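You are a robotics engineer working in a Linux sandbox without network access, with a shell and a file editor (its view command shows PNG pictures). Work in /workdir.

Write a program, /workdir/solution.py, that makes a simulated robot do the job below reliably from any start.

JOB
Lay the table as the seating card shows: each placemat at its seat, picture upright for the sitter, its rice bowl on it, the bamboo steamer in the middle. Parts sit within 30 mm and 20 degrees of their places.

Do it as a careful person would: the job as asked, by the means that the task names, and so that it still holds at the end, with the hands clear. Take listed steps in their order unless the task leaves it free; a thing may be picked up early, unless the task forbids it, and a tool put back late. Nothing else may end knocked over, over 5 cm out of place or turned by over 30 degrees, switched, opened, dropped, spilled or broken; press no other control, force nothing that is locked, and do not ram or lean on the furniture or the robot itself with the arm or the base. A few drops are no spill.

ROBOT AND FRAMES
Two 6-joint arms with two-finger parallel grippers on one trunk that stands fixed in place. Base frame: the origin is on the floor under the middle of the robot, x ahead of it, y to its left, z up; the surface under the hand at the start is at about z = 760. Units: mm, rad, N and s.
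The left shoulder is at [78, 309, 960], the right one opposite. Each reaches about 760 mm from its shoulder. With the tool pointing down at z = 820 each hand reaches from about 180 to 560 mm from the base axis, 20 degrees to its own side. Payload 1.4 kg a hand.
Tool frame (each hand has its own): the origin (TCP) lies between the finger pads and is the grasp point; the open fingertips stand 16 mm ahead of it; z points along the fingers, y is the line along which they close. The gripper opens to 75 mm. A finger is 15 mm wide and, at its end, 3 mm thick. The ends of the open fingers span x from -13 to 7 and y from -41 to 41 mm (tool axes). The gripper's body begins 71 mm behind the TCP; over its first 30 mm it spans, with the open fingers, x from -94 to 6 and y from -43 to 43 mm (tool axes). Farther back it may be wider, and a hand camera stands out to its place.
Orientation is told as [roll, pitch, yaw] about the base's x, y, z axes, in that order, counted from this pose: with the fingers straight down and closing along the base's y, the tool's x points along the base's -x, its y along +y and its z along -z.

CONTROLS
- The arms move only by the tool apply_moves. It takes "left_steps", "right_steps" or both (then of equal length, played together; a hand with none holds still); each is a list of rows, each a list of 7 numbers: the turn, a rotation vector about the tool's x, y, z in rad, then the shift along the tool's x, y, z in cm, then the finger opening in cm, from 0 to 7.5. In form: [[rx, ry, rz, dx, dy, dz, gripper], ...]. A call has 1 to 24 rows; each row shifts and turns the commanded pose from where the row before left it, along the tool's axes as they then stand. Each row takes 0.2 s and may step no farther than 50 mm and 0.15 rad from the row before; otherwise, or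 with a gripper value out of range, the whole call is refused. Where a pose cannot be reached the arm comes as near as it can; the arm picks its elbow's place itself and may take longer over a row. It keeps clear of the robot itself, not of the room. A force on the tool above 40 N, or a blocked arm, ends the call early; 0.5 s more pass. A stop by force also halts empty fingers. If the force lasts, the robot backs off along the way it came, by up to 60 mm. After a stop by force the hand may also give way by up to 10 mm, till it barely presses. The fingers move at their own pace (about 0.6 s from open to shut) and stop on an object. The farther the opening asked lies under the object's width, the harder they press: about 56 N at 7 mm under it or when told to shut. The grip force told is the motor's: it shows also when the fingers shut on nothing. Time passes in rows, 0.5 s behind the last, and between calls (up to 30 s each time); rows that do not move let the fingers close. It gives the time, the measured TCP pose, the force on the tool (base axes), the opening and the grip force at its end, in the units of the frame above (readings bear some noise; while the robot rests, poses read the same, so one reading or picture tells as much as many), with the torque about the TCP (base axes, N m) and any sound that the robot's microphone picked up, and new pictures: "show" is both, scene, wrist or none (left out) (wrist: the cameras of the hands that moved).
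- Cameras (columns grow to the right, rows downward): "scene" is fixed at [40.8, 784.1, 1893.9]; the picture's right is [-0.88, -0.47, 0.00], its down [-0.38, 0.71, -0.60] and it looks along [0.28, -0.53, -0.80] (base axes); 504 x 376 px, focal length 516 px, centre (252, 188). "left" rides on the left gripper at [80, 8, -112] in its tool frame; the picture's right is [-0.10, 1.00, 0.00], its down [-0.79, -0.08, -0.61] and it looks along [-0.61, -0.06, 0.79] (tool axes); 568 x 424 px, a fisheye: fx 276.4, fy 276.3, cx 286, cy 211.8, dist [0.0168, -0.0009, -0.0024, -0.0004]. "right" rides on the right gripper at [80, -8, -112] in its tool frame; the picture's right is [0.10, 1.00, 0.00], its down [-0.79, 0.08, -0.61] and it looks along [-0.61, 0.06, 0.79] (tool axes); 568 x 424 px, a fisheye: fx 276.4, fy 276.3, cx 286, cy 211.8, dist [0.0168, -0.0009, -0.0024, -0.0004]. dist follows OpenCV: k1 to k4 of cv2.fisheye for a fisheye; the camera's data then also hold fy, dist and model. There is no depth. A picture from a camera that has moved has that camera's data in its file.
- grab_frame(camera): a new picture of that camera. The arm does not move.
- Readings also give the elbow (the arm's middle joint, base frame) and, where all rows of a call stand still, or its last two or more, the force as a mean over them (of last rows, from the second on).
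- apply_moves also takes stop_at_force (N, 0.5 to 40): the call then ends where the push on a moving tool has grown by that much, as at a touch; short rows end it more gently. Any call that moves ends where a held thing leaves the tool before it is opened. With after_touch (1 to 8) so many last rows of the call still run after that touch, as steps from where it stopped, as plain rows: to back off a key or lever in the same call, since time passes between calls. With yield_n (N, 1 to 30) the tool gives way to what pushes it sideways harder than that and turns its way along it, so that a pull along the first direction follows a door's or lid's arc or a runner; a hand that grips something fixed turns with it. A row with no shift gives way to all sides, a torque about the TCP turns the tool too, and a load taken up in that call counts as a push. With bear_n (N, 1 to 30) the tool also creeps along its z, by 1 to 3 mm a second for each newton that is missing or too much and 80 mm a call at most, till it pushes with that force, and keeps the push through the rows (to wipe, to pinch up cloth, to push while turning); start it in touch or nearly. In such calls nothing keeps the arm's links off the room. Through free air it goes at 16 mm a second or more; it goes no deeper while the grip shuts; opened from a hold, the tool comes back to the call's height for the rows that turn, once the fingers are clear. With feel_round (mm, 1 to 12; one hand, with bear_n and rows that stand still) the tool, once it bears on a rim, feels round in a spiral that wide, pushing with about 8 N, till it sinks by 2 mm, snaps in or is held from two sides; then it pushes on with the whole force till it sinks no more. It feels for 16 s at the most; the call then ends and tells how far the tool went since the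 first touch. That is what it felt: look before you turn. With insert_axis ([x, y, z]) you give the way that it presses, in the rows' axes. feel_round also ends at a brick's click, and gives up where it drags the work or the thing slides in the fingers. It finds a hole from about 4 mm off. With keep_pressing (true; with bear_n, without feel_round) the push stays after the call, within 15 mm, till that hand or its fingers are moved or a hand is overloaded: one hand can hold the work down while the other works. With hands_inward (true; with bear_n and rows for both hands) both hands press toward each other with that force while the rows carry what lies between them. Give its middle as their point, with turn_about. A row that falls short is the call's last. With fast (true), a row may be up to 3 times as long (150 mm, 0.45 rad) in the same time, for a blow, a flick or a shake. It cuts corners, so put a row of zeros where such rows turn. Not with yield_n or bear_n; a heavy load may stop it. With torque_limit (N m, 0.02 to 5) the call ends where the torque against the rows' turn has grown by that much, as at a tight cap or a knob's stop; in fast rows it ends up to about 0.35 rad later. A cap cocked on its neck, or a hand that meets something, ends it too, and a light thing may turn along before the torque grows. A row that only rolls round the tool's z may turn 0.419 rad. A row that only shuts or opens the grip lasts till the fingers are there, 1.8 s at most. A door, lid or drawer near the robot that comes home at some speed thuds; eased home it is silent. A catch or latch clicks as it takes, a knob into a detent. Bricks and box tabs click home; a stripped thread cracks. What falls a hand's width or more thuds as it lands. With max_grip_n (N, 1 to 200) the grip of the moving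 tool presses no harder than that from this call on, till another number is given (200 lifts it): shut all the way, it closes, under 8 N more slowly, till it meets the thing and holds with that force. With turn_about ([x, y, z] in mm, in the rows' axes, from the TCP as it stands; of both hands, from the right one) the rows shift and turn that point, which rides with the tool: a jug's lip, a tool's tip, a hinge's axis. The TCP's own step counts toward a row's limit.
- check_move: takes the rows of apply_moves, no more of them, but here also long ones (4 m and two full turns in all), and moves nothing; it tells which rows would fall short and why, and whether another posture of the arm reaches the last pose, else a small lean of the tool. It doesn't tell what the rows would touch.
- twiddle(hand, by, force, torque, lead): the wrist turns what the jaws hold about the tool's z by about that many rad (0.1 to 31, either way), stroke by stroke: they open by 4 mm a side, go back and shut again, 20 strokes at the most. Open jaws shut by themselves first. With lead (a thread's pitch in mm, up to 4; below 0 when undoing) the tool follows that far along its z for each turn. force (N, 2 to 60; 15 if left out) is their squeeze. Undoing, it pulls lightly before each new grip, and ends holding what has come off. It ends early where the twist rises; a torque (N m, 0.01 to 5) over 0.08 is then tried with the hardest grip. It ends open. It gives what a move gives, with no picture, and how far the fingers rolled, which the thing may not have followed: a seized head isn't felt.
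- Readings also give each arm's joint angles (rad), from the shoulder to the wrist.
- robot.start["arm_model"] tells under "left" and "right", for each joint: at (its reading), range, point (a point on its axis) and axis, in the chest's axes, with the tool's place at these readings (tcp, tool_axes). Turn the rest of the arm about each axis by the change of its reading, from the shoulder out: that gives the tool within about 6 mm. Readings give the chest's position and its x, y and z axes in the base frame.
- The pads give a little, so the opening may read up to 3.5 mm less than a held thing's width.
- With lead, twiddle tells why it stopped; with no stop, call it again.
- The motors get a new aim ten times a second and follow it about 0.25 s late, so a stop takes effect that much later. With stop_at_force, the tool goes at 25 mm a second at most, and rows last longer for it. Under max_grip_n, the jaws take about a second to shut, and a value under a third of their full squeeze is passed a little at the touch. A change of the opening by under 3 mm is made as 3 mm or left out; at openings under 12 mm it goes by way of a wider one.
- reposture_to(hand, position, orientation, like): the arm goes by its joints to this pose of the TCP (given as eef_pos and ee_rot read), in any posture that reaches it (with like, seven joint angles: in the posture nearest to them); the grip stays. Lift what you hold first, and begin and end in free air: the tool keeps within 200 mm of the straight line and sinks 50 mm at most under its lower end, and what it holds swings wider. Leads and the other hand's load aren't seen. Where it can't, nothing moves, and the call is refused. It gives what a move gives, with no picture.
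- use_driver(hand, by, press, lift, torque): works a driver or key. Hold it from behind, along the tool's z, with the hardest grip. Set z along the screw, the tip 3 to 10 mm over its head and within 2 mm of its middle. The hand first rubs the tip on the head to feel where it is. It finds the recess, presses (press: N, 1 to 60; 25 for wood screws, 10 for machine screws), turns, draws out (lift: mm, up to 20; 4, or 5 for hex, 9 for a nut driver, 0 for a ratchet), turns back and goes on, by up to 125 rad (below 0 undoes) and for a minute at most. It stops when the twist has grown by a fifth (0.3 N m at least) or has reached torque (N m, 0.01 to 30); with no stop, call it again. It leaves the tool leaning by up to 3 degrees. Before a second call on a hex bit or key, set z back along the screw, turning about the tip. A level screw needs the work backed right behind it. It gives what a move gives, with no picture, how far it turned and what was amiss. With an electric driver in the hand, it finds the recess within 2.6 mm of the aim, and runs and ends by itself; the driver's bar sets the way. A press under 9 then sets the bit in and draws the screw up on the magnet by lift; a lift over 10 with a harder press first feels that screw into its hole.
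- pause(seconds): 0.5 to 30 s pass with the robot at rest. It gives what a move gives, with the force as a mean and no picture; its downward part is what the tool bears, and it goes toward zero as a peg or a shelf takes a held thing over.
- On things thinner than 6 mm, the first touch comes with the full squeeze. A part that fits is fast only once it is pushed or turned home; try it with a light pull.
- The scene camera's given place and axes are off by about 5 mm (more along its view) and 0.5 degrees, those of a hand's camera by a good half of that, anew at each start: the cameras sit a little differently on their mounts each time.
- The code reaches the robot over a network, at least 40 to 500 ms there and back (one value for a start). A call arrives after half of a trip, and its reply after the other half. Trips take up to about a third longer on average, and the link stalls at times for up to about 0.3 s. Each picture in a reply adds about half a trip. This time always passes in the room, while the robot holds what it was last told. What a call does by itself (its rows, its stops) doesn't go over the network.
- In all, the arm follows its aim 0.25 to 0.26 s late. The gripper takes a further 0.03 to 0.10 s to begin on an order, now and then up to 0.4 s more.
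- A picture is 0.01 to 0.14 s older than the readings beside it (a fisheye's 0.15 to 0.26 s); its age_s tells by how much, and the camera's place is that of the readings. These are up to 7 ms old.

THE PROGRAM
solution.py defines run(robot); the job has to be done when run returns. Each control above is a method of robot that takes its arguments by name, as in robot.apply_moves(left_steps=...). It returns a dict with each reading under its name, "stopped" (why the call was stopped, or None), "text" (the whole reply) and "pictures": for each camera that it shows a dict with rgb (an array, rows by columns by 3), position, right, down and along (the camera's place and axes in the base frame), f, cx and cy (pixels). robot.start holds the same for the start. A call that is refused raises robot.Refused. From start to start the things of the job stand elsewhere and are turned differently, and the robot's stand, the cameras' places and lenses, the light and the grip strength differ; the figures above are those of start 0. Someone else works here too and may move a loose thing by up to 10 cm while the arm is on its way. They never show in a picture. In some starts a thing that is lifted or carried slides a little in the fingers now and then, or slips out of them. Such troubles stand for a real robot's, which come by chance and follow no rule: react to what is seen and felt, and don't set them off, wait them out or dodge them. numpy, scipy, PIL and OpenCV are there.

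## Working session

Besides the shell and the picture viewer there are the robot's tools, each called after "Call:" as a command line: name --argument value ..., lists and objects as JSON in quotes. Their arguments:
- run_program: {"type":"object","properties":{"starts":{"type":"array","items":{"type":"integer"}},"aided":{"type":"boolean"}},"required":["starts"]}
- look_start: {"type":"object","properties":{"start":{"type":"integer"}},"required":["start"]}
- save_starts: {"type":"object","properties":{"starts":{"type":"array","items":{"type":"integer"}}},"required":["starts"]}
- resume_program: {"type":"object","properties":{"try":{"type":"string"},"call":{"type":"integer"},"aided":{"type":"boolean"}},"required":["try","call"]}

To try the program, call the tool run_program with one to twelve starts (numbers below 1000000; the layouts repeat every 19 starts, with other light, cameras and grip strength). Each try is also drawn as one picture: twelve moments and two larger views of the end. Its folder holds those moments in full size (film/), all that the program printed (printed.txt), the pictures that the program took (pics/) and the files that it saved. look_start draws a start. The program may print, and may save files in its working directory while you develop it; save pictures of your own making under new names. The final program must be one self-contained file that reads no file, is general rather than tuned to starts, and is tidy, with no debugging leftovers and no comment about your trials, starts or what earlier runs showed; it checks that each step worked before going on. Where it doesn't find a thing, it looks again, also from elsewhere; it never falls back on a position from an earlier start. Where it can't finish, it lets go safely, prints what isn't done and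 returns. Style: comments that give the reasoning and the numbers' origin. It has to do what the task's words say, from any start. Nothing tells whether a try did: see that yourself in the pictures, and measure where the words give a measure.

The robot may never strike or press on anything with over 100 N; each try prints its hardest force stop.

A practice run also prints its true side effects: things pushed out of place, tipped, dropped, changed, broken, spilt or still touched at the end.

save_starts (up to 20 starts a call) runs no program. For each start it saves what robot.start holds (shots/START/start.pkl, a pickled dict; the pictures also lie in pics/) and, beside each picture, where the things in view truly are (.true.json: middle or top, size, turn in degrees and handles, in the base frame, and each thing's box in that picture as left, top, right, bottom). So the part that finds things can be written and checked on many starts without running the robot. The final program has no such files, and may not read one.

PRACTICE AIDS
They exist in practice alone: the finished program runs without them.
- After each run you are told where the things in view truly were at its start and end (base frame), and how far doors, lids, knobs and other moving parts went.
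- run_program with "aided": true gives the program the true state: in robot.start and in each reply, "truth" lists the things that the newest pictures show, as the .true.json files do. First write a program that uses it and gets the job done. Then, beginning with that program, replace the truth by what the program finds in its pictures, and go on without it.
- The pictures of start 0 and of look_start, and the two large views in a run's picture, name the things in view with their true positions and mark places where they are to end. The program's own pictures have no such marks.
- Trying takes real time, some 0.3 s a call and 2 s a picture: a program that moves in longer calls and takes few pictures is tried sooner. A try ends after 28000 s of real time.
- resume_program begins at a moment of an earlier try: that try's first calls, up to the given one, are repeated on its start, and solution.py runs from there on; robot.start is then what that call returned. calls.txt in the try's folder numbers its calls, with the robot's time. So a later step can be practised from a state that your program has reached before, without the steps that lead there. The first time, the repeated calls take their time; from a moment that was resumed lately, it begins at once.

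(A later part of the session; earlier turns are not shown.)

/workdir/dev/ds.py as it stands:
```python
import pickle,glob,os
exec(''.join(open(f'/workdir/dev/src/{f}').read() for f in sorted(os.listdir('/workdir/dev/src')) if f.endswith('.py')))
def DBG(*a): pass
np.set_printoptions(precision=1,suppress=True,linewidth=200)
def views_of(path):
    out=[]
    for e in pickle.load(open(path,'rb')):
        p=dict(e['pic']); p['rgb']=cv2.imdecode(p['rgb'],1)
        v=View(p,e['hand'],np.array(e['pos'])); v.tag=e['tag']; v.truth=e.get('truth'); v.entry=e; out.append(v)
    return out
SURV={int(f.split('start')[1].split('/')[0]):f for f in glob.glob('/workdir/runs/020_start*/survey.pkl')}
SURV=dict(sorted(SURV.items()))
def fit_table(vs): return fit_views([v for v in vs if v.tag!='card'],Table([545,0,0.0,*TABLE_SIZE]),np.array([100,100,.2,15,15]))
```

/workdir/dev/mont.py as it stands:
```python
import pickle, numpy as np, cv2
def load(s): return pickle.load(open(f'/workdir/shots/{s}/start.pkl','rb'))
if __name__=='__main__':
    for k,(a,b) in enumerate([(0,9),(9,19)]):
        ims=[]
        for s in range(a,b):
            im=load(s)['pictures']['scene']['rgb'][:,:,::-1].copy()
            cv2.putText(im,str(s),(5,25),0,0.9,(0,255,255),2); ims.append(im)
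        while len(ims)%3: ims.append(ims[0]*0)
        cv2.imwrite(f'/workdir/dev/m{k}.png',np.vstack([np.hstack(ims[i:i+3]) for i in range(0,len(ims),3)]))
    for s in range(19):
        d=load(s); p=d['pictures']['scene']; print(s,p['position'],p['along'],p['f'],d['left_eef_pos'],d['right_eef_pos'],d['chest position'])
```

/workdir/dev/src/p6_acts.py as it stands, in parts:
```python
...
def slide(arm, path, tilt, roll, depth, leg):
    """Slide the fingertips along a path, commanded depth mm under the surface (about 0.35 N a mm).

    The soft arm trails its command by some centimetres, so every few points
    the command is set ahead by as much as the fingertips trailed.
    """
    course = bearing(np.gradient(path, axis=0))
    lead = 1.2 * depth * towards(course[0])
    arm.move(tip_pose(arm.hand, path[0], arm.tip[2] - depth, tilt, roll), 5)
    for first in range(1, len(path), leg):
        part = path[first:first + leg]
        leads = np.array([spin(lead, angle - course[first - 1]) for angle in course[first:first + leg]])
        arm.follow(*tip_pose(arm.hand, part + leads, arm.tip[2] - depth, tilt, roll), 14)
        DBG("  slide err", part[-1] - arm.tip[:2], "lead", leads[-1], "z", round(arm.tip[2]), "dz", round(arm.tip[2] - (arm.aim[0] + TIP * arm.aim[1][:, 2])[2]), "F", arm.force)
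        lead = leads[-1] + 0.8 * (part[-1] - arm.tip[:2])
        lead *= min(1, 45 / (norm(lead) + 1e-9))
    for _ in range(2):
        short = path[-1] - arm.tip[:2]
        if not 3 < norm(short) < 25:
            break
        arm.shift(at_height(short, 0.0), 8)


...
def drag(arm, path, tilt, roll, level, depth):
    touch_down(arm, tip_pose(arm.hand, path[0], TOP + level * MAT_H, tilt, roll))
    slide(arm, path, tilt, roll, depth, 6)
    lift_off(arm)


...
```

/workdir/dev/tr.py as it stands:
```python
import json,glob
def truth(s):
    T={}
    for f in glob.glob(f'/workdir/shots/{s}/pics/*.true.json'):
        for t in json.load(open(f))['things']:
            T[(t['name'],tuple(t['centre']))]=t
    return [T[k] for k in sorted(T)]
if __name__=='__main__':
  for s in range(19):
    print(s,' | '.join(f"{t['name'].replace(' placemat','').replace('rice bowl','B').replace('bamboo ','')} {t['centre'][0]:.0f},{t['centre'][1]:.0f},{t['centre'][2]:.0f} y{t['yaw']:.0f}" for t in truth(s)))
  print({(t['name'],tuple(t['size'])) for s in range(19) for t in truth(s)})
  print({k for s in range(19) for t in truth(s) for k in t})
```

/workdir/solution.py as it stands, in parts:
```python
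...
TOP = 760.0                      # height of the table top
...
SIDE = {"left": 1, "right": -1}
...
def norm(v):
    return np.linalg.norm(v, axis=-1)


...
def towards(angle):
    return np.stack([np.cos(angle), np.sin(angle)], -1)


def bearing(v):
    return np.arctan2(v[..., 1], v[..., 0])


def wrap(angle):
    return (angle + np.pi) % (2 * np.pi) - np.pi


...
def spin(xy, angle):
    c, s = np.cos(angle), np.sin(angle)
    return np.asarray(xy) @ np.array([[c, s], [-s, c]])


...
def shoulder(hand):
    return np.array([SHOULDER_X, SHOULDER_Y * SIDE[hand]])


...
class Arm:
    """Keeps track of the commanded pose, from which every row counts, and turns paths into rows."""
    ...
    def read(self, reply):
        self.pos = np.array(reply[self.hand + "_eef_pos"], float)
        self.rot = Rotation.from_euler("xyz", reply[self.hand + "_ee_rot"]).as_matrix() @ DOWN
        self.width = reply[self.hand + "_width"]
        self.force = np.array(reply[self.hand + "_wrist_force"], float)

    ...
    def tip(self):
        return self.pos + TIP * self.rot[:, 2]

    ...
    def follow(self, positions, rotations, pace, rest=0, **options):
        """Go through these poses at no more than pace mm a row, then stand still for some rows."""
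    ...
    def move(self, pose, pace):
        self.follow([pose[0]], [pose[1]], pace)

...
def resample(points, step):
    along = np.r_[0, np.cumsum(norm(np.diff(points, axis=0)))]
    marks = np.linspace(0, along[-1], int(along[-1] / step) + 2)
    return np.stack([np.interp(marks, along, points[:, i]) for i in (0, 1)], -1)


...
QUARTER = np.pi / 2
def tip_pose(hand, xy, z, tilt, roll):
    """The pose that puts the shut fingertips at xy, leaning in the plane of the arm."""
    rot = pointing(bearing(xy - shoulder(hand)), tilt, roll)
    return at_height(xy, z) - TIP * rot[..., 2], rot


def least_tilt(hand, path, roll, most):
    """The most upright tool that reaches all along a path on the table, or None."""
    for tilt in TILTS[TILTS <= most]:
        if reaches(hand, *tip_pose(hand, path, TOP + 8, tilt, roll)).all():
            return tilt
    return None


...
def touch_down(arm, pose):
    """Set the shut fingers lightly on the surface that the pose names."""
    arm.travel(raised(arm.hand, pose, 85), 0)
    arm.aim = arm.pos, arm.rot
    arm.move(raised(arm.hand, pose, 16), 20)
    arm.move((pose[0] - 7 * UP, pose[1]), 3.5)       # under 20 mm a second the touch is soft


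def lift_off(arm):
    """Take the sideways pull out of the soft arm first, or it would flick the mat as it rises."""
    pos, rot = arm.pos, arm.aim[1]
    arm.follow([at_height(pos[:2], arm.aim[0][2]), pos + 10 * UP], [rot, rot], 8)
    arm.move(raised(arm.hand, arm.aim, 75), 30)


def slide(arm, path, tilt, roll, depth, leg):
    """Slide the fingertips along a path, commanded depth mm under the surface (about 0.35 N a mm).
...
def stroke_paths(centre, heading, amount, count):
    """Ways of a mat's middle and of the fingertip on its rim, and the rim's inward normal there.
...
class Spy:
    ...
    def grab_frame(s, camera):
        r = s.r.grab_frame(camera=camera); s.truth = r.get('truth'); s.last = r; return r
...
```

```bash
cd /workdir/dev
cat > e2.py <<'E'
np.set_printoptions(precision=1, suppress=True, linewidth=200)
def DBG(*a): pass
def run(robot):
    global SLANT
    arm=Arm(robot,'left') if 'left_eef_pos' in robot.start else None
    def tr():
        for cam in ('left','scene'):
            for t in robot.grab_frame(camera=cam)['truth']:
                if 'rabbit' in t['name']: return np.array(t['centre'][:2]),t['yaw']
    def trace(on):
        if not on: arm.follow=lambda *a,**k: Arm.follow(arm,*a,**k); return
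        def f(*a,**k):
            Arm.follow(arm,*a,**k); c,y=tr(); d=c-arm.tip[:2]
            print('   c',c,'yaw',y,'tip',arm.tip,'dist %.1f n %.0f'%(norm(d),np.degrees(bearing(d))))
        arm.follow=f
    for sl,amount,normal0,roll in ((0.5,-0.6,1.7,1),(0.6,0.6,-1.3,-1),(0.7,-0.6,1.2,1),(0.6,-0.6,-1.6,-1)):
        SLANT=sl; c,y=tr(); heading=normal0-np.sign(amount)*sl
        mid,fingers,normals=stroke_paths(c,np.array(heading),amount,int(abs(amount)*20)+2)
        tilt=least_tilt('left',fingers,roll*QUARTER,0.5)
        print('SLANT',sl,'amount',np.degrees(amount),'from',c,y,'expect',mid[-1],'normals',np.degrees(bearing(normals[[0,-1]])),'tilt',tilt,'roll',roll)
        start=fingers[0]-18*normals[0]
        touch_down(arm,tip_pose('left',start,TOP,tilt,roll*QUARTER))
        trace(True)
        slide(arm,np.linspace(start,fingers[0],3),tilt,roll*QUARTER,6,2)
        slide(arm,fingers,tilt,roll*QUARTER,6,2)
        trace(False)
        lift_off(arm)
        print('  result',tr())
E
cat src/p[1-7]*.py e2.py > ../solution.py
```

```text
(no output)
```

Call:
resume_program --try "runs/021_start0" --call 129 --aided true

```text
start 0: the program ran to its end; ended at 353 s after 123 calls; force stops 0; side effects: none; picture: runs/022_start0/film.png
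truly, at the start (base frame, mm): cat placemat middle [504.0, -119.0, 762.0], turned -24.0 degrees; rice bowl middle [340.0, 219.0, 789.0], turned 6.0 degrees; rabbit placemat middle [545.0, 67.0, 766.0], turned -154.0 degrees; rice bowl middle [321.0, 381.0, 789.0], turned 170.0 degrees; pink bear placemat middle [553.0, 69.0, 762.0], turned 91.0 degrees; rice bowl middle [559.0, 307.0, 789.0], turned 80.0 degrees; brown bear placemat middle [491.0, -38.0, 770.0], turned -162.0 degrees; rice bowl middle [360.0, -523.0, 789.0], turned -78.0 degrees; dog placemat middle [524.0, -104.0, 766.0], turned 51.0 degrees; rice bowl middle [326.0, -239.0, 789.0], turned -92.0 degrees; bamboo steamer middle [590.0, -387.0, 786.0], turned 72.0 degrees
truly, at the end (base frame, mm): cat placemat middle [500.0, -134.0, 762.0], turned -27.0 degrees; rice bowl middle [340.0, 219.0, 789.0], turned 6.0 degrees; rabbit placemat middle [547.0, 282.0, 762.0], turned 163.0 degrees; rice bowl middle [321.0, 381.0, 789.0], turned 170.0 degrees; pink bear placemat middle [551.0, 87.0, 762.0], turned 91.0 degrees; rice bowl middle [356.0, 509.0, 789.0], turned 118.0 degrees; brown bear placemat middle [388.0, -13.0, 764.0], turned -179.0 degrees; rice bowl middle [360.0, -523.0, 789.0], turned -78.0 degrees; dog placemat middle [515.0, -137.0, 766.0], turned 42.0 degrees; rice bowl middle [310.0, -170.0, 789.0], turned -78.0 degrees; bamboo steamer middle [361.0, -356.0, 786.0], turned 61.0 degrees; seating card middle [824.0, -24.0, 874.0], turned -85.0 degrees
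ip [526.  393.7 762. ] dist 92.6 n -76
   c [549. 303.] yaw -171.0 tip [526.3 392.4 761.7] dist 92.3 n -76
   c [549. 303.] yaw -171.0 tip [526.  395.1 761.8] dist 95.0 n -76
   c [550. 298.] yaw -170.0 tip [522.7 386.8 762.5] dist 92.9 n -73
   c [553. 280.] yaw -164.0 tip [507.8 359.6 761.9] dist 91.5 n -60
   c [556. 269.] yaw -160.0 tip [497.7 339.7 762. ] dist 91.6 n -50
   c [560. 262.] yaw -157.0 tip [489.2 316.7 761.5] dist 89.5 n -38
   c [562. 259.] yaw -156.0 tip [482.  295.8 761.5] dist 88.0 n -25
   c [563. 259.] yaw -156.0 tip [476.5 275.8 761.2] dist 88.1 n -11
   c [563. 259.] yaw -156.0 tip [477.4 273.1 761. ] dist 86.7 n -9
  result (array([563., 259.]), -156.0)
SLANT 0.7 amount -34.37746770784939 from [563. 259.] -156.0 expect [560.7 337. ] normals [68.8 34.4] tilt 0.0 roll 1
   c [563. 259.] yaw -156.0 tip [522.8 158.6 763.3] dist 108.1 n 68
   c [563. 259.] yaw -156.0 tip [531.4 178.6 763.1] dist 86.4 n 69
   c [563. 259.] yaw -156.0 tip [530.7 175.5 762.9] dist 89.5 n 69
   c [562. 266.] yaw -158.0 tip [526.5 188.2 762.9] dist 85.5 n 65
   c [558. 279.] yaw -164.0 tip [513.5 206.7 763.1] dist 84.8 n 58
   c [556. 290.] yaw -169.0 tip [505.  224.6 762.9] dist 82.9 n 52
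   c [555. 302.] yaw -174.0 tip [497.1 242.4 763. ] dist 83.1 n 46
   c [555. 312.] yaw -178.0 tip [492.3 258.2 762.6] dist 82.6 n 41
   c [556. 325.] yaw 178.0 tip [489.2 278.8 762.9] dist 81.2 n 35
   c [558. 330.] yaw 176.0 tip [488.5 288.1 762.7] dist 81.2 n 31
  result (array([558., 330.]), 176.0)
SLANT 0.6 amount -34.37746770784939 from [558. 330.] 176.0 expect [581.8 244.3] normals [ -91.7 -126.1] tilt 0.30000000000000004 roll -1
   c [558. 330.] yaw 176.0 tip [564.3 435.6 764.4] dist 105.8 n -93
   c [558. 330.] yaw 176.0 tip [565.7 427.9 765.1] dist 98.2 n -95
   c [557. 324.] yaw 176.0 tip [565.2 419.  765. ] dist 95.3 n -95
   c [557. 322.] yaw 176.0 tip [563.2 417.1 765.9] dist 95.3 n -94
   c [557. 319.] yaw 176.0 tip [561.8 418.  764.7] dist 99.1 n -93
   c [557. 314.] yaw 175.0 tip [580.2 407.  764.3] dist 95.9 n -104
   c [558. 307.] yaw 173.0 tip [594.2 395.5 764.8] dist 95.6 n -112
   c [555. 297.] yaw 170.0 tip [604.  378.5 764.2] dist 95.1 n -121
   c [553. 290.] yaw 168.0 tip [614.2 362.9 764.4] dist 95.2 n -130
   c [549. 285.] yaw 165.0 tip [623.9 341.6 764.7] dist 93.9 n -143
   c [547. 282.] yaw 164.0 tip [630.3 324.4 765.4] dist 93.5 n -153
   c [547. 282.] yaw 163.0 tip [632.1 317.4 764.6] dist 92.1 n -157
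  result (array([547., 282.]), 163.0)
```

```bash
cd /workdir; head -24 runs/022_start0/printed.txt | cut -c1-130
```

```text
SLANT 0.5 amount -34.37746770784939 from [569. 235.] -147.0 expect [535.1 334.2] normals [97.4 63. ] tilt 0.15000000000000002 roll
   c [569. 235.] yaw -147.0 tip [580.  130.  763.8] dist 105.6 n 96
   c [570. 238.] yaw -146.0 tip [583.2 141.4 763.7] dist 97.5 n 98
   c [570. 238.] yaw -146.0 tip [584.  143.6 765. ] dist 95.4 n 98
   c [570. 239.] yaw -146.0 tip [582.  148.2 764.5] dist 91.6 n 98
   c [570. 239.] yaw -146.0 tip [581.4 146.8 764.5] dist 92.9 n 97
   c [569. 241.] yaw -147.0 tip [569.3 155.7 765.1] dist 85.3 n 90
   c [568. 248.] yaw -149.0 tip [550.2 174.2 764.5] dist 75.9 n 76
   c [564. 260.] yaw -155.0 tip [535.4 191.2 763.9] dist 74.5 n 67
   c [560. 272.] yaw -160.0 tip [523.5 207.8 763.8] dist 73.8 n 60
   c [555. 286.] yaw -165.0 tip [511.  227.5 763.7] dist 73.2 n 53
   c [550. 300.] yaw -170.0 tip [498.6 248.3 763.7] dist 72.9 n 45
   c [549. 305.] yaw -172.0 tip [495.1 255.4 763.3] dist 73.3 n 43
  result (array([549., 305.]), -172.0)
SLANT 0.6 amount 34.37746770784939 from [549. 305.] -172.0 expect [546.4 216.1] normals [-74.5 -40.1] tilt 0.0 roll -1
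   c [549. 305.] yaw -172.0 tip [520.1 407.6 761.9] dist 106.6 n -74
   c [549. 305.] yaw -172.0 tip [524.8 395.7 762.2] dist 93.9 n -75
   c [549. 304.] yaw -172.0 tip [526.  393.7 762. ] dist 92.6 n -76
   c [549. 303.] yaw -171.0 tip [526.3 392.4 761.7] dist 92.3 n -76
   c [549. 303.] yaw -171.0 tip [526.  395.1 761.8] dist 95.0 n -76
   c [550. 298.] yaw -170.0 tip [522.7 386.8 762.5] dist 92.9 n -73
   c [553. 280.] yaw -164.0 tip [507.8 359.6 761.9] dist 91.5 n -60
   c [556. 269.] yaw -160.0 tip [497.7 339.7 762. ] dist 91.6 n -50
   c [560. 262.] yaw -157.0 tip [489.2 316.7 761.5] dist 89.5 n -38
```

```bash
cd /workdir; ls runs/022_start0/pics | grep png | tr '\n' ' ' | cut -c1-900; python3 - <<'E'
import glob,cv2,numpy as np
f=sorted(glob.glob('runs/022_start0/pics/*left.png'))
print(len(f))
ims=[]
for i in (3,6,8,11,17,20,22,23,29,31,33,35,41,44,46,48):
    if i<len(f):
        im=cv2.resize(cv2.imread(f[i])[110:250,210:370],None,fx=2,fy=2,interpolation=cv2.INTER_CUBIC); cv2.putText(im,str(i),(3,20),0,.7,(0,255,0),2); ims.append(im)
while len(ims)%4: ims.append(ims[0]*0)
cv2.imwrite('dev/a.png',np.vstack([np.hstack(ims[i:i+4]) for i in range(0,len(ims),4)]))
E
```

```text
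160_left.png 166_left.png 168_left.png 170_left.png 172_left.png 174_left.png 177_left.png 179_left.png 181_left.png 183_left.png 185_left.png 187_left.png 189_left.png 193_left.png 194_left.png 201_left.png 203_left.png 205_left.png 207_left.png 209_left.png 211_left.png 213_left.png 215_left.png 217_left.png 220_left.png 222_left.png 224_left.png 227_left.png 228_left.png 235_left.png 237_left.png 239_left.png 241_left.png 243_left.png 245_left.png 247_left.png 249_left.png 252_left.png 254_left.png 257_left.png 258_left.png 265_left.png 267_left.png 269_left.png 271_left.png 273_left.png 275_left.png 277_left.png 279_left.png 281_left.png 283_left.png 285_left.png 288_left.png 291_left.png 
54
```

View /workdir/dev/a.png

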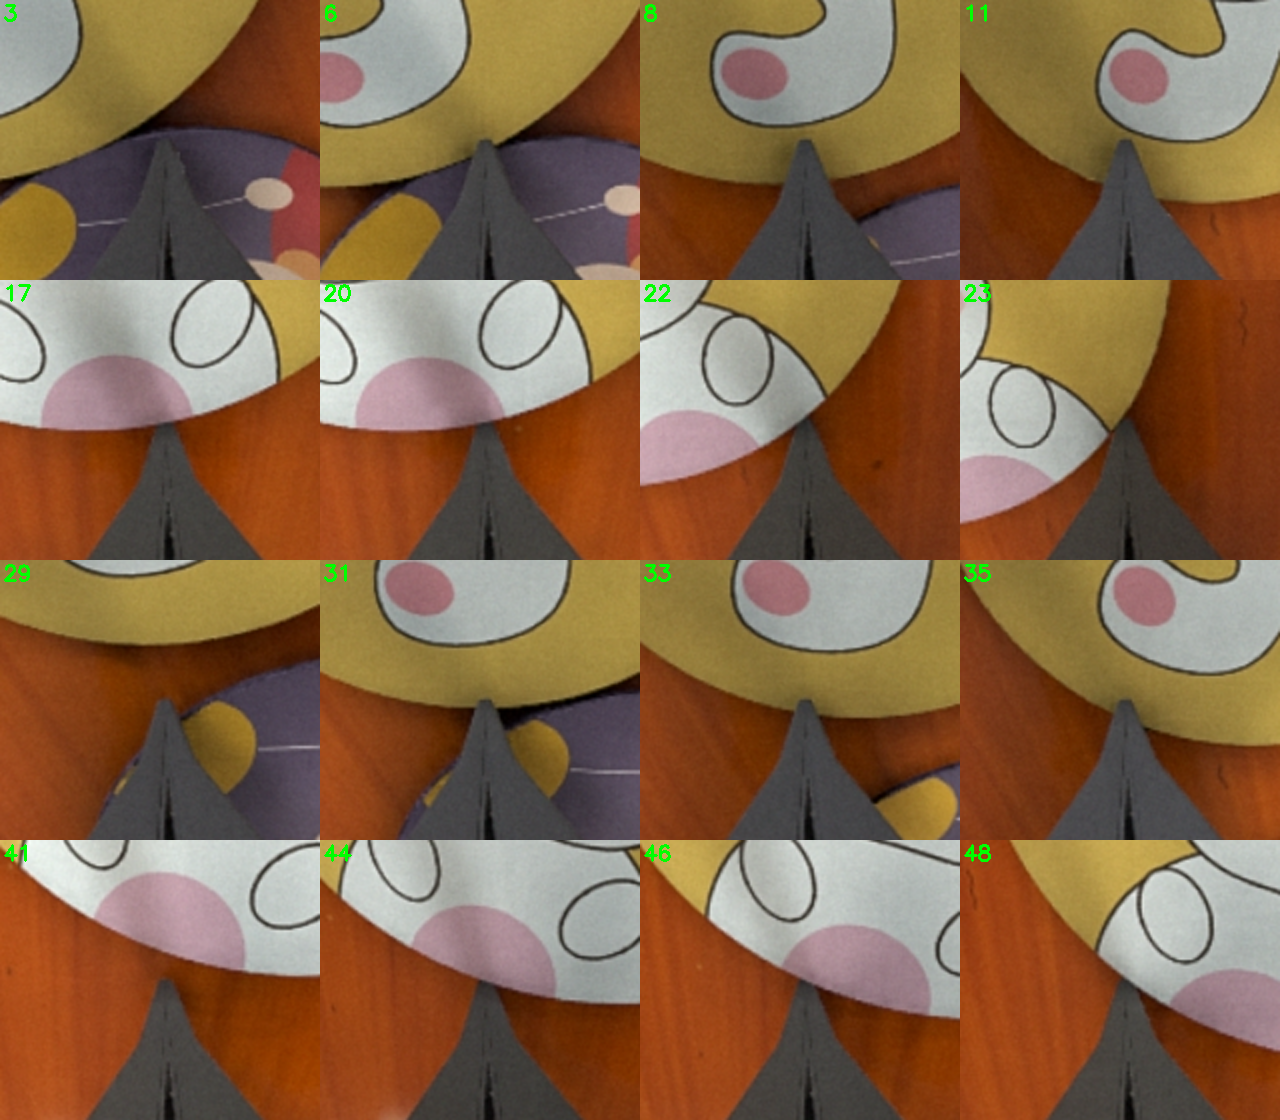

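```bash
cd /workdir/dev
python3 - <<'E'
p='src/p6_acts.py'; s=open(p).read()
s=s.replace('''    course = bearing(np.gradient(path, axis=0))
    lead = 1.2 * depth * towards(course[0])
    arm.move(tip_pose(arm.hand, path[0], arm.tip[2] - depth, tilt, roll), 5)''','''    course = bearing(np.gradient(path, axis=0))
    roll = np.broadcast_to(roll, len(path))
    lead = 1.2 * depth * towards(course[0])
    arm.move(tip_pose(arm.hand, path[0], arm.tip[2] - depth, tilt, roll[0]), 5)''')
s=s.replace("arm.tip[2] - depth, tilt, roll), 14)","arm.tip[2] - depth, tilt, roll[first:first + leg]), 14)")
open(p,'w').write(s)
E
cat > e2.py <<'E'
np.set_printoptions(precision=1, suppress=True, linewidth=200)
def DBG(*a): pass
def run(robot):
    arm=Arm(robot,'left')
    def tr():
        for cam in ('left','scene'):
            for t in robot.grab_frame(camera=cam)['truth']:
                if 'rabbit' in t['name']: return np.array(t['centre'][:2]),t['yaw']
    c,y=tr(); drag(arm,resample(np.array([c,(545,300)]),10),0.1,QUARTER,1,13)
    for rho,depth,co in ((76,6,0),(76,6,1),(76,10,0),(76,10,1),(76,14,0),(76,14,1),(64,6,0),(64,6,1),(64,10,0),(64,10,1),(50,10,1),(50,14,1)):
        c,y=tr(); side=np.pi+0.2; amount=0.6*(1 if c[1]>320 else -1)
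        side-=amount/2
        L=85**2/rho; ang=side+np.linspace(0,amount,12); pivot=c-L*towards(side); fingers=pivot+(L+rho)*towards(ang)
        az=bearing(fingers-shoulder('left')); want=co*(ang-ang[0])
        rolls=-(want-(az-az[0])); rolls=rolls-rolls.mean()+1.0
        tilt=least_tilt('left',fingers,rolls,0.5)
        touch_down(arm,tip_pose('left',fingers[0],TOP+4,tilt,rolls[0])); t0=arm.tip[:2]; R0=arm.rot
        slide(arm,fingers,tilt,rolls,depth,4); t1=arm.tip[:2]; R1=arm.rot
        lift_off(arm); c1,y1=tr(); d=wrap(np.radians(y1-y))
        print(f'rho {rho} depth {depth} co {co} asked {np.degrees(amount):.0f} got {np.degrees(d):.0f} tool {np.degrees(Rotation.from_matrix(R1@R0.T).as_rotvec()[2]):.0f} rho0 {norm(t0-c):.0f} centre moved',c1-c,'expected',pivot+L*towards(ang[-1])-c,'slip',t1-c1-spin(t0-c,d),'tilt',tilt)
E
cat src/p[1-7]*.py e2.py > ../solution.py
```

```text
(no output)
```

Call:
resume_program --try "runs/021_start0" --call 129 --aided true

```text
start 0: the program ran to its end; ended at 431 s after 150 calls; force stops 0; side effects: none; picture: runs/023_start0/film.png
truly, at the start (base frame, mm): cat placemat middle [504.0, -119.0, 762.0], turned -24.0 degrees; rice bowl middle [340.0, 219.0, 789.0], turned 6.0 degrees; rabbit placemat middle [545.0, 67.0, 766.0], turned -154.0 degrees; rice bowl middle [321.0, 381.0, 789.0], turned 170.0 degrees; pink bear placemat middle [553.0, 69.0, 762.0], turned 91.0 degrees; rice bowl middle [559.0, 307.0, 789.0], turned 80.0 degrees; brown bear placemat middle [491.0, -38.0, 770.0], turned -162.0 degrees; rice bowl middle [360.0, -523.0, 789.0], turned -78.0 degrees; dog placemat middle [524.0, -104.0, 766.0], turned 51.0 degrees; rice bowl middle [326.0, -239.0, 789.0], turned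 -92.0 degrees; bamboo steamer middle [590.0, -387.0, 786.0], turned 72.0 degrees
truly, at the end (base frame, mm): cat placemat middle [500.0, -134.0, 762.0], turned -27.0 degrees; rice bowl middle [340.0, 219.0, 789.0], turned 6.0 degrees; rabbit placemat middle [577.0, 341.0, 762.0], turned 170.0 degrees; rice bowl middle [321.0, 381.0, 789.0], turned 170.0 degrees; pink bear placemat middle [554.0, 65.0, 762.0], turned 92.0 degrees; rice bowl middle [356.0, 509.0, 789.0], turned 118.0 degrees; brown bear placemat middle [388.0, -13.0, 764.0], turned -179.0 degrees; rice bowl middle [360.0, -523.0, 789.0], turned -78.0 degrees; dog placemat middle [515.0, -137.0, 766.0], turned 42.0 degrees; rice bowl middle [310.0, -170.0, 789.0], turned -78.0 degrees; bamboo steamer middle [361.0, -356.0, 786.0], turned 61.0 degrees
rho 76 depth 6 co 0 asked -34 got -17 tool 2 rho0 75 centre moved [-11.  54.] expected [-11.2  55.1] slip [-3.3 27.1] tilt 0.0
rho 76 depth 6 co 1 asked 34 got 1 tool 34 rho0 73 centre moved [ 0. -2.] expected [ 11.2 -55.1] slip [ 18.  -97.2] tilt 0.0
rho 76 depth 10 co 0 asked 34 got 15 tool -2 rho0 71 centre moved [ 12. -72.] expected [ 11.2 -55.1] slip [  3.4 -11.5] tilt 0.0
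rho 76 depth 10 co 1 asked -34 got -25 tool -32 rho0 77 centre moved [-9. 67.] expected [-11.2  55.1] slip [1.  4.4] tilt 0.0
rho 76 depth 14 co 0 asked 34 got 11 tool -2 rho0 79 centre moved [ 21. -75.] expected [ 11.2 -55.1] slip [ 1.  -7.4] tilt 0.0
rho 76 depth 14 co 1 asked -34 got -23 tool -32 rho0 78 centre moved [-7. 68.] expected [-11.2  55.1] slip [-0.7  6.7] tilt 0.0
rho 64 depth 6 co 0 asked 34 got 13 tool -1 rho0 65 centre moved [ 19. -74.] expected [ 13.3 -65.4] slip [  3.5 -12. ] tilt 0.0
rho 64 depth 6 co 1 asked -34 got -17 tool -33 rho0 65 centre moved [-13.  68.] expected [-13.3  65.4] slip [ 0.8 15.8] tilt 0.0
rho 64 depth 10 co 0 asked 34 got 9 tool -1 rho0 65 centre moved [ 20. -78.] expected [ 13.3 -65.4] slip [  2.2 -11.6] tilt 0.0
rho 64 depth 10 co 1 asked -34 got -18 tool -33 rho0 64 centre moved [-11.  80.] expected [-13.3  65.4] slip [-1.2  7.4] tilt 0.05
rho 50 depth 10 co 1 asked 34 got 13 tool 32 rho0 49 centre moved [ 21. -88.] expected [ 17.  -83.7] slip [  2.2 -14.8] tilt 0.1
rho 50 depth 14 co 1 asked -34 got -10 tool -32 rho0 48 centre moved [-17.  94.] expected [-17.   83.7] slip [-3.1 11.8] tilt 0.15000000000000002
```

```bash
cd /workdir; head -8 runs/023_start0/printed.txt
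```

```text
rho 76 depth 6 co 0 asked -34 got -17 tool 2 rho0 75 centre moved [-11.  54.] expected [-11.2  55.1] slip [-3.3 27.1] tilt 0.0
rho 76 depth 6 co 1 asked 34 got 1 tool 34 rho0 73 centre moved [ 0. -2.] expected [ 11.2 -55.1] slip [ 18.  -97.2] tilt 0.0
rho 76 depth 10 co 0 asked 34 got 15 tool -2 rho0 71 centre moved [ 12. -72.] expected [ 11.2 -55.1] slip [  3.4 -11.5] tilt 0.0
rho 76 depth 10 co 1 asked -34 got -25 tool -32 rho0 77 centre moved [-9. 67.] expected [-11.2  55.1] slip [1.  4.4] tilt 0.0
rho 76 depth 14 co 0 asked 34 got 11 tool -2 rho0 79 centre moved [ 21. -75.] expected [ 11.2 -55.1] slip [ 1.  -7.4] tilt 0.0
rho 76 depth 14 co 1 asked -34 got -23 tool -32 rho0 78 centre moved [-7. 68.] expected [-11.2  55.1] slip [-0.7  6.7] tilt 0.0
rho 64 depth 6 co 0 asked 34 got 13 tool -1 rho0 65 centre moved [ 19. -74.] expected [ 13.3 -65.4] slip [  3.5 -12. ] tilt 0.0
rho 64 depth 6 co 1 asked -34 got -17 tool -33 rho0 65 centre moved [-13.  68.] expected [-13.3  65.4] slip [ 0.8 15.8] tilt 0.0
```

```bash
cd /workdir/dev
python3 - <<'E'
s=open('e2.py').read()
s=s.replace(s[s.index("    for rho,depth,co in"):s.index("        c,y=tr(); side")],"    for rho,depth,co,r0,tl in ((76,11,2,0,0),(76,11,2,0,0),(76,11,3.5,0,0),(76,11,3.5,0,0),(76,11,2,0,.3),(76,11,2,0,.3),(76,11,1.5,1.3,.3),(76,11,1.5,1.3,.3),(76,11,1.5,-1.3,.3),(76,11,1.5,-1.3,.3),(76,11,0,0,.3),(83,11,2,0,0),(83,11,2,0,0),(0,11,3.5,0,.3)):\n")
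s=s.replace("L=85**2/rho","L=120").replace("rolls.mean()+1.0","rolls.mean()+r0").replace("tilt=least_tilt('left',fingers,rolls,0.5)","tilt=max(tl,least_tilt('left',fingers,rolls,0.6))").replace("amount=0.6*","amount=0.55*")
s=s.replace("co {co} asked","co {co} r0 {r0} asked")
open('e2.py','w').write(s)
E
cat src/p[1-7]*.py e2.py > ../solution.py
```

```text
(no output)
```

Call:
resume_program --try "runs/021_start0" --call 129 --aided true

```text
start 0: the program ran to its end; ended at 483 s after 178 calls; force stops 0; side effects: none; picture: runs/024_start0/film.png
truly, at the start (base frame, mm): cat placemat middle [504.0, -119.0, 762.0], turned -24.0 degrees; rice bowl middle [340.0, 219.0, 789.0], turned 6.0 degrees; rabbit placemat middle [545.0, 67.0, 766.0], turned -154.0 degrees; rice bowl middle [321.0, 381.0, 789.0], turned 170.0 degrees; pink bear placemat middle [553.0, 69.0, 762.0], turned 91.0 degrees; rice bowl middle [559.0, 307.0, 789.0], turned 80.0 degrees; brown bear placemat middle [491.0, -38.0, 770.0], turned -162.0 degrees; rice bowl middle [360.0, -523.0, 789.0], turned -78.0 degrees; dog placemat middle [524.0, -104.0, 766.0], turned 51.0 degrees; rice bowl middle [326.0, -239.0, 789.0], turned -92.0 degrees; bamboo steamer middle [590.0, -387.0, 786.0], turned 72.0 degrees
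truly, at the end (base frame, mm): cat placemat middle [500.0, -134.0, 762.0], turned -27.0 degrees; rice bowl middle [340.0, 219.0, 789.0], turned 6.0 degrees; rabbit placemat middle [535.0, 315.0, 762.0], turned 178.0 degrees; rice bowl middle [321.0, 381.0, 789.0], turned 170.0 degrees; pink bear placemat middle [554.0, 65.0, 762.0], turned 92.0 degrees; rice bowl middle [356.0, 509.0, 789.0], turned 118.0 degrees; brown bear placemat middle [388.0, -13.0, 764.0], turned -179.0 degrees; rice bowl middle [360.0, -523.0, 789.0], turned -78.0 degrees; dog placemat middle [515.0, -137.0, 766.0], turned 42.0 degrees; rice bowl middle [310.0, -170.0, 789.0], turned -78.0 degrees; bamboo steamer middle [361.0, -356.0, 786.0], turned 61.0 degrees
rho 76 depth 11 co 2 r0 0 asked -32 got -34 tool -61 rho0 74 centre moved [-15.  56.] expected [-12.9  63.9] slip [-1.  8.] tilt 0
rho 76 depth 11 co 2 r0 0 asked 32 got 24 tool 60 rho0 81 centre moved [  9. -49.] expected [ 12.9 -63.9] slip [ 11.5 -25. ] tilt 0
rho 76 depth 11 co 3.5 r0 0 asked -32 got -30 tool -108 rho0 71 centre moved [-14.  51.] expected [-12.9  63.9] slip [-4.4 20.1] tilt 0
rho 76 depth 11 co 3.5 r0 0 asked 32 got 16 tool 109 rho0 74 centre moved [ -4. -25.] expected [ 12.9 -63.9] slip [ 18.8 -55.3] tilt 0
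rho 76 depth 11 co 2 r0 0 asked 32 got 30 tool 57 rho0 73 centre moved [ 10. -62.] expected [ 12.9 -63.9] slip [ 2.6 -8.9] tilt 0.3
rho 76 depth 11 co 2 r0 0 asked -32 got -30 tool -57 rho0 73 centre moved [-14.  64.] expected [-12.9  63.9] slip [-0.9  6.6] tilt 0.3
rho 76 depth 11 co 1.5 r0 1.3 asked 32 got 22 tool 43 rho0 73 centre moved [ 13. -62.] expected [ 12.9 -63.9] slip [  1.6 -11.5] tilt 0.3
rho 76 depth 11 co 1.5 r0 1.3 asked -32 got -26 tool -43 rho0 74 centre moved [-12.  68.] expected [-12.9  63.9] slip [-2.4  6.3] tilt 0.3
rho 76 depth 11 co 1.5 r0 -1.3 asked 32 got 15 tool 43 rho0 74 centre moved [ 16. -46.] expected [ 12.9 -63.9] slip [  7.4 -41.7] tilt 0.3
rho 76 depth 11 co 1.5 r0 -1.3 asked -32 got -26 tool -43 rho0 72 centre moved [-15.  61.] expected [-12.9  63.9] slip [-0.9 12. ] tilt 0.3
rho 76 depth 11 co 0 r0 0 asked 32 got 17 tool -3 rho0 75 centre moved [ 19. -70.] expected [ 12.9 -63.9] slip [  2.8 -13.7] tilt 0.3
rho 83 depth 11 co 2 r0 0 asked -32 got -36 tool -61 rho0 84 centre moved [-13.  47.] expected [-12.9  63.9] slip [ 0.3 12. ] tilt 0
rho 83 depth 11 co 2 r0 0 asked 32 got 28 tool 61 rho0 85 centre moved [ 11. -51.] expected [ 12.9 -63.9] slip [  5.5 -16.4] tilt 0
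rho 0 depth 11 co 3.5 r0 0 asked -32 got -10 tool -103 rho0 3 centre moved [-8. 34.] expected [-12.9  63.9] slip [-5.  28.3] tilt 0.3
```

```bash
cd /workdir; head -5 runs/024_start0/printed.txt
```

```text
rho 76 depth 11 co 2 r0 0 asked -32 got -34 tool -61 rho0 74 centre moved [-15.  56.] expected [-12.9  63.9] slip [-1.  8.] tilt 0
rho 76 depth 11 co 2 r0 0 asked 32 got 24 tool 60 rho0 81 centre moved [  9. -49.] expected [ 12.9 -63.9] slip [ 11.5 -25. ] tilt 0
rho 76 depth 11 co 3.5 r0 0 asked -32 got -30 tool -108 rho0 71 centre moved [-14.  51.] expected [-12.9  63.9] slip [-4.4 20.1] tilt 0
rho 76 depth 11 co 3.5 r0 0 asked 32 got 16 tool 109 rho0 74 centre moved [ -4. -25.] expected [ 12.9 -63.9] slip [ 18.8 -55.3] tilt 0
rho 76 depth 11 co 2 r0 0 asked 32 got 30 tool 57 rho0 73 centre moved [ 10. -62.] expected [ 12.9 -63.9] slip [ 2.6 -8.9] tilt 0.3
```

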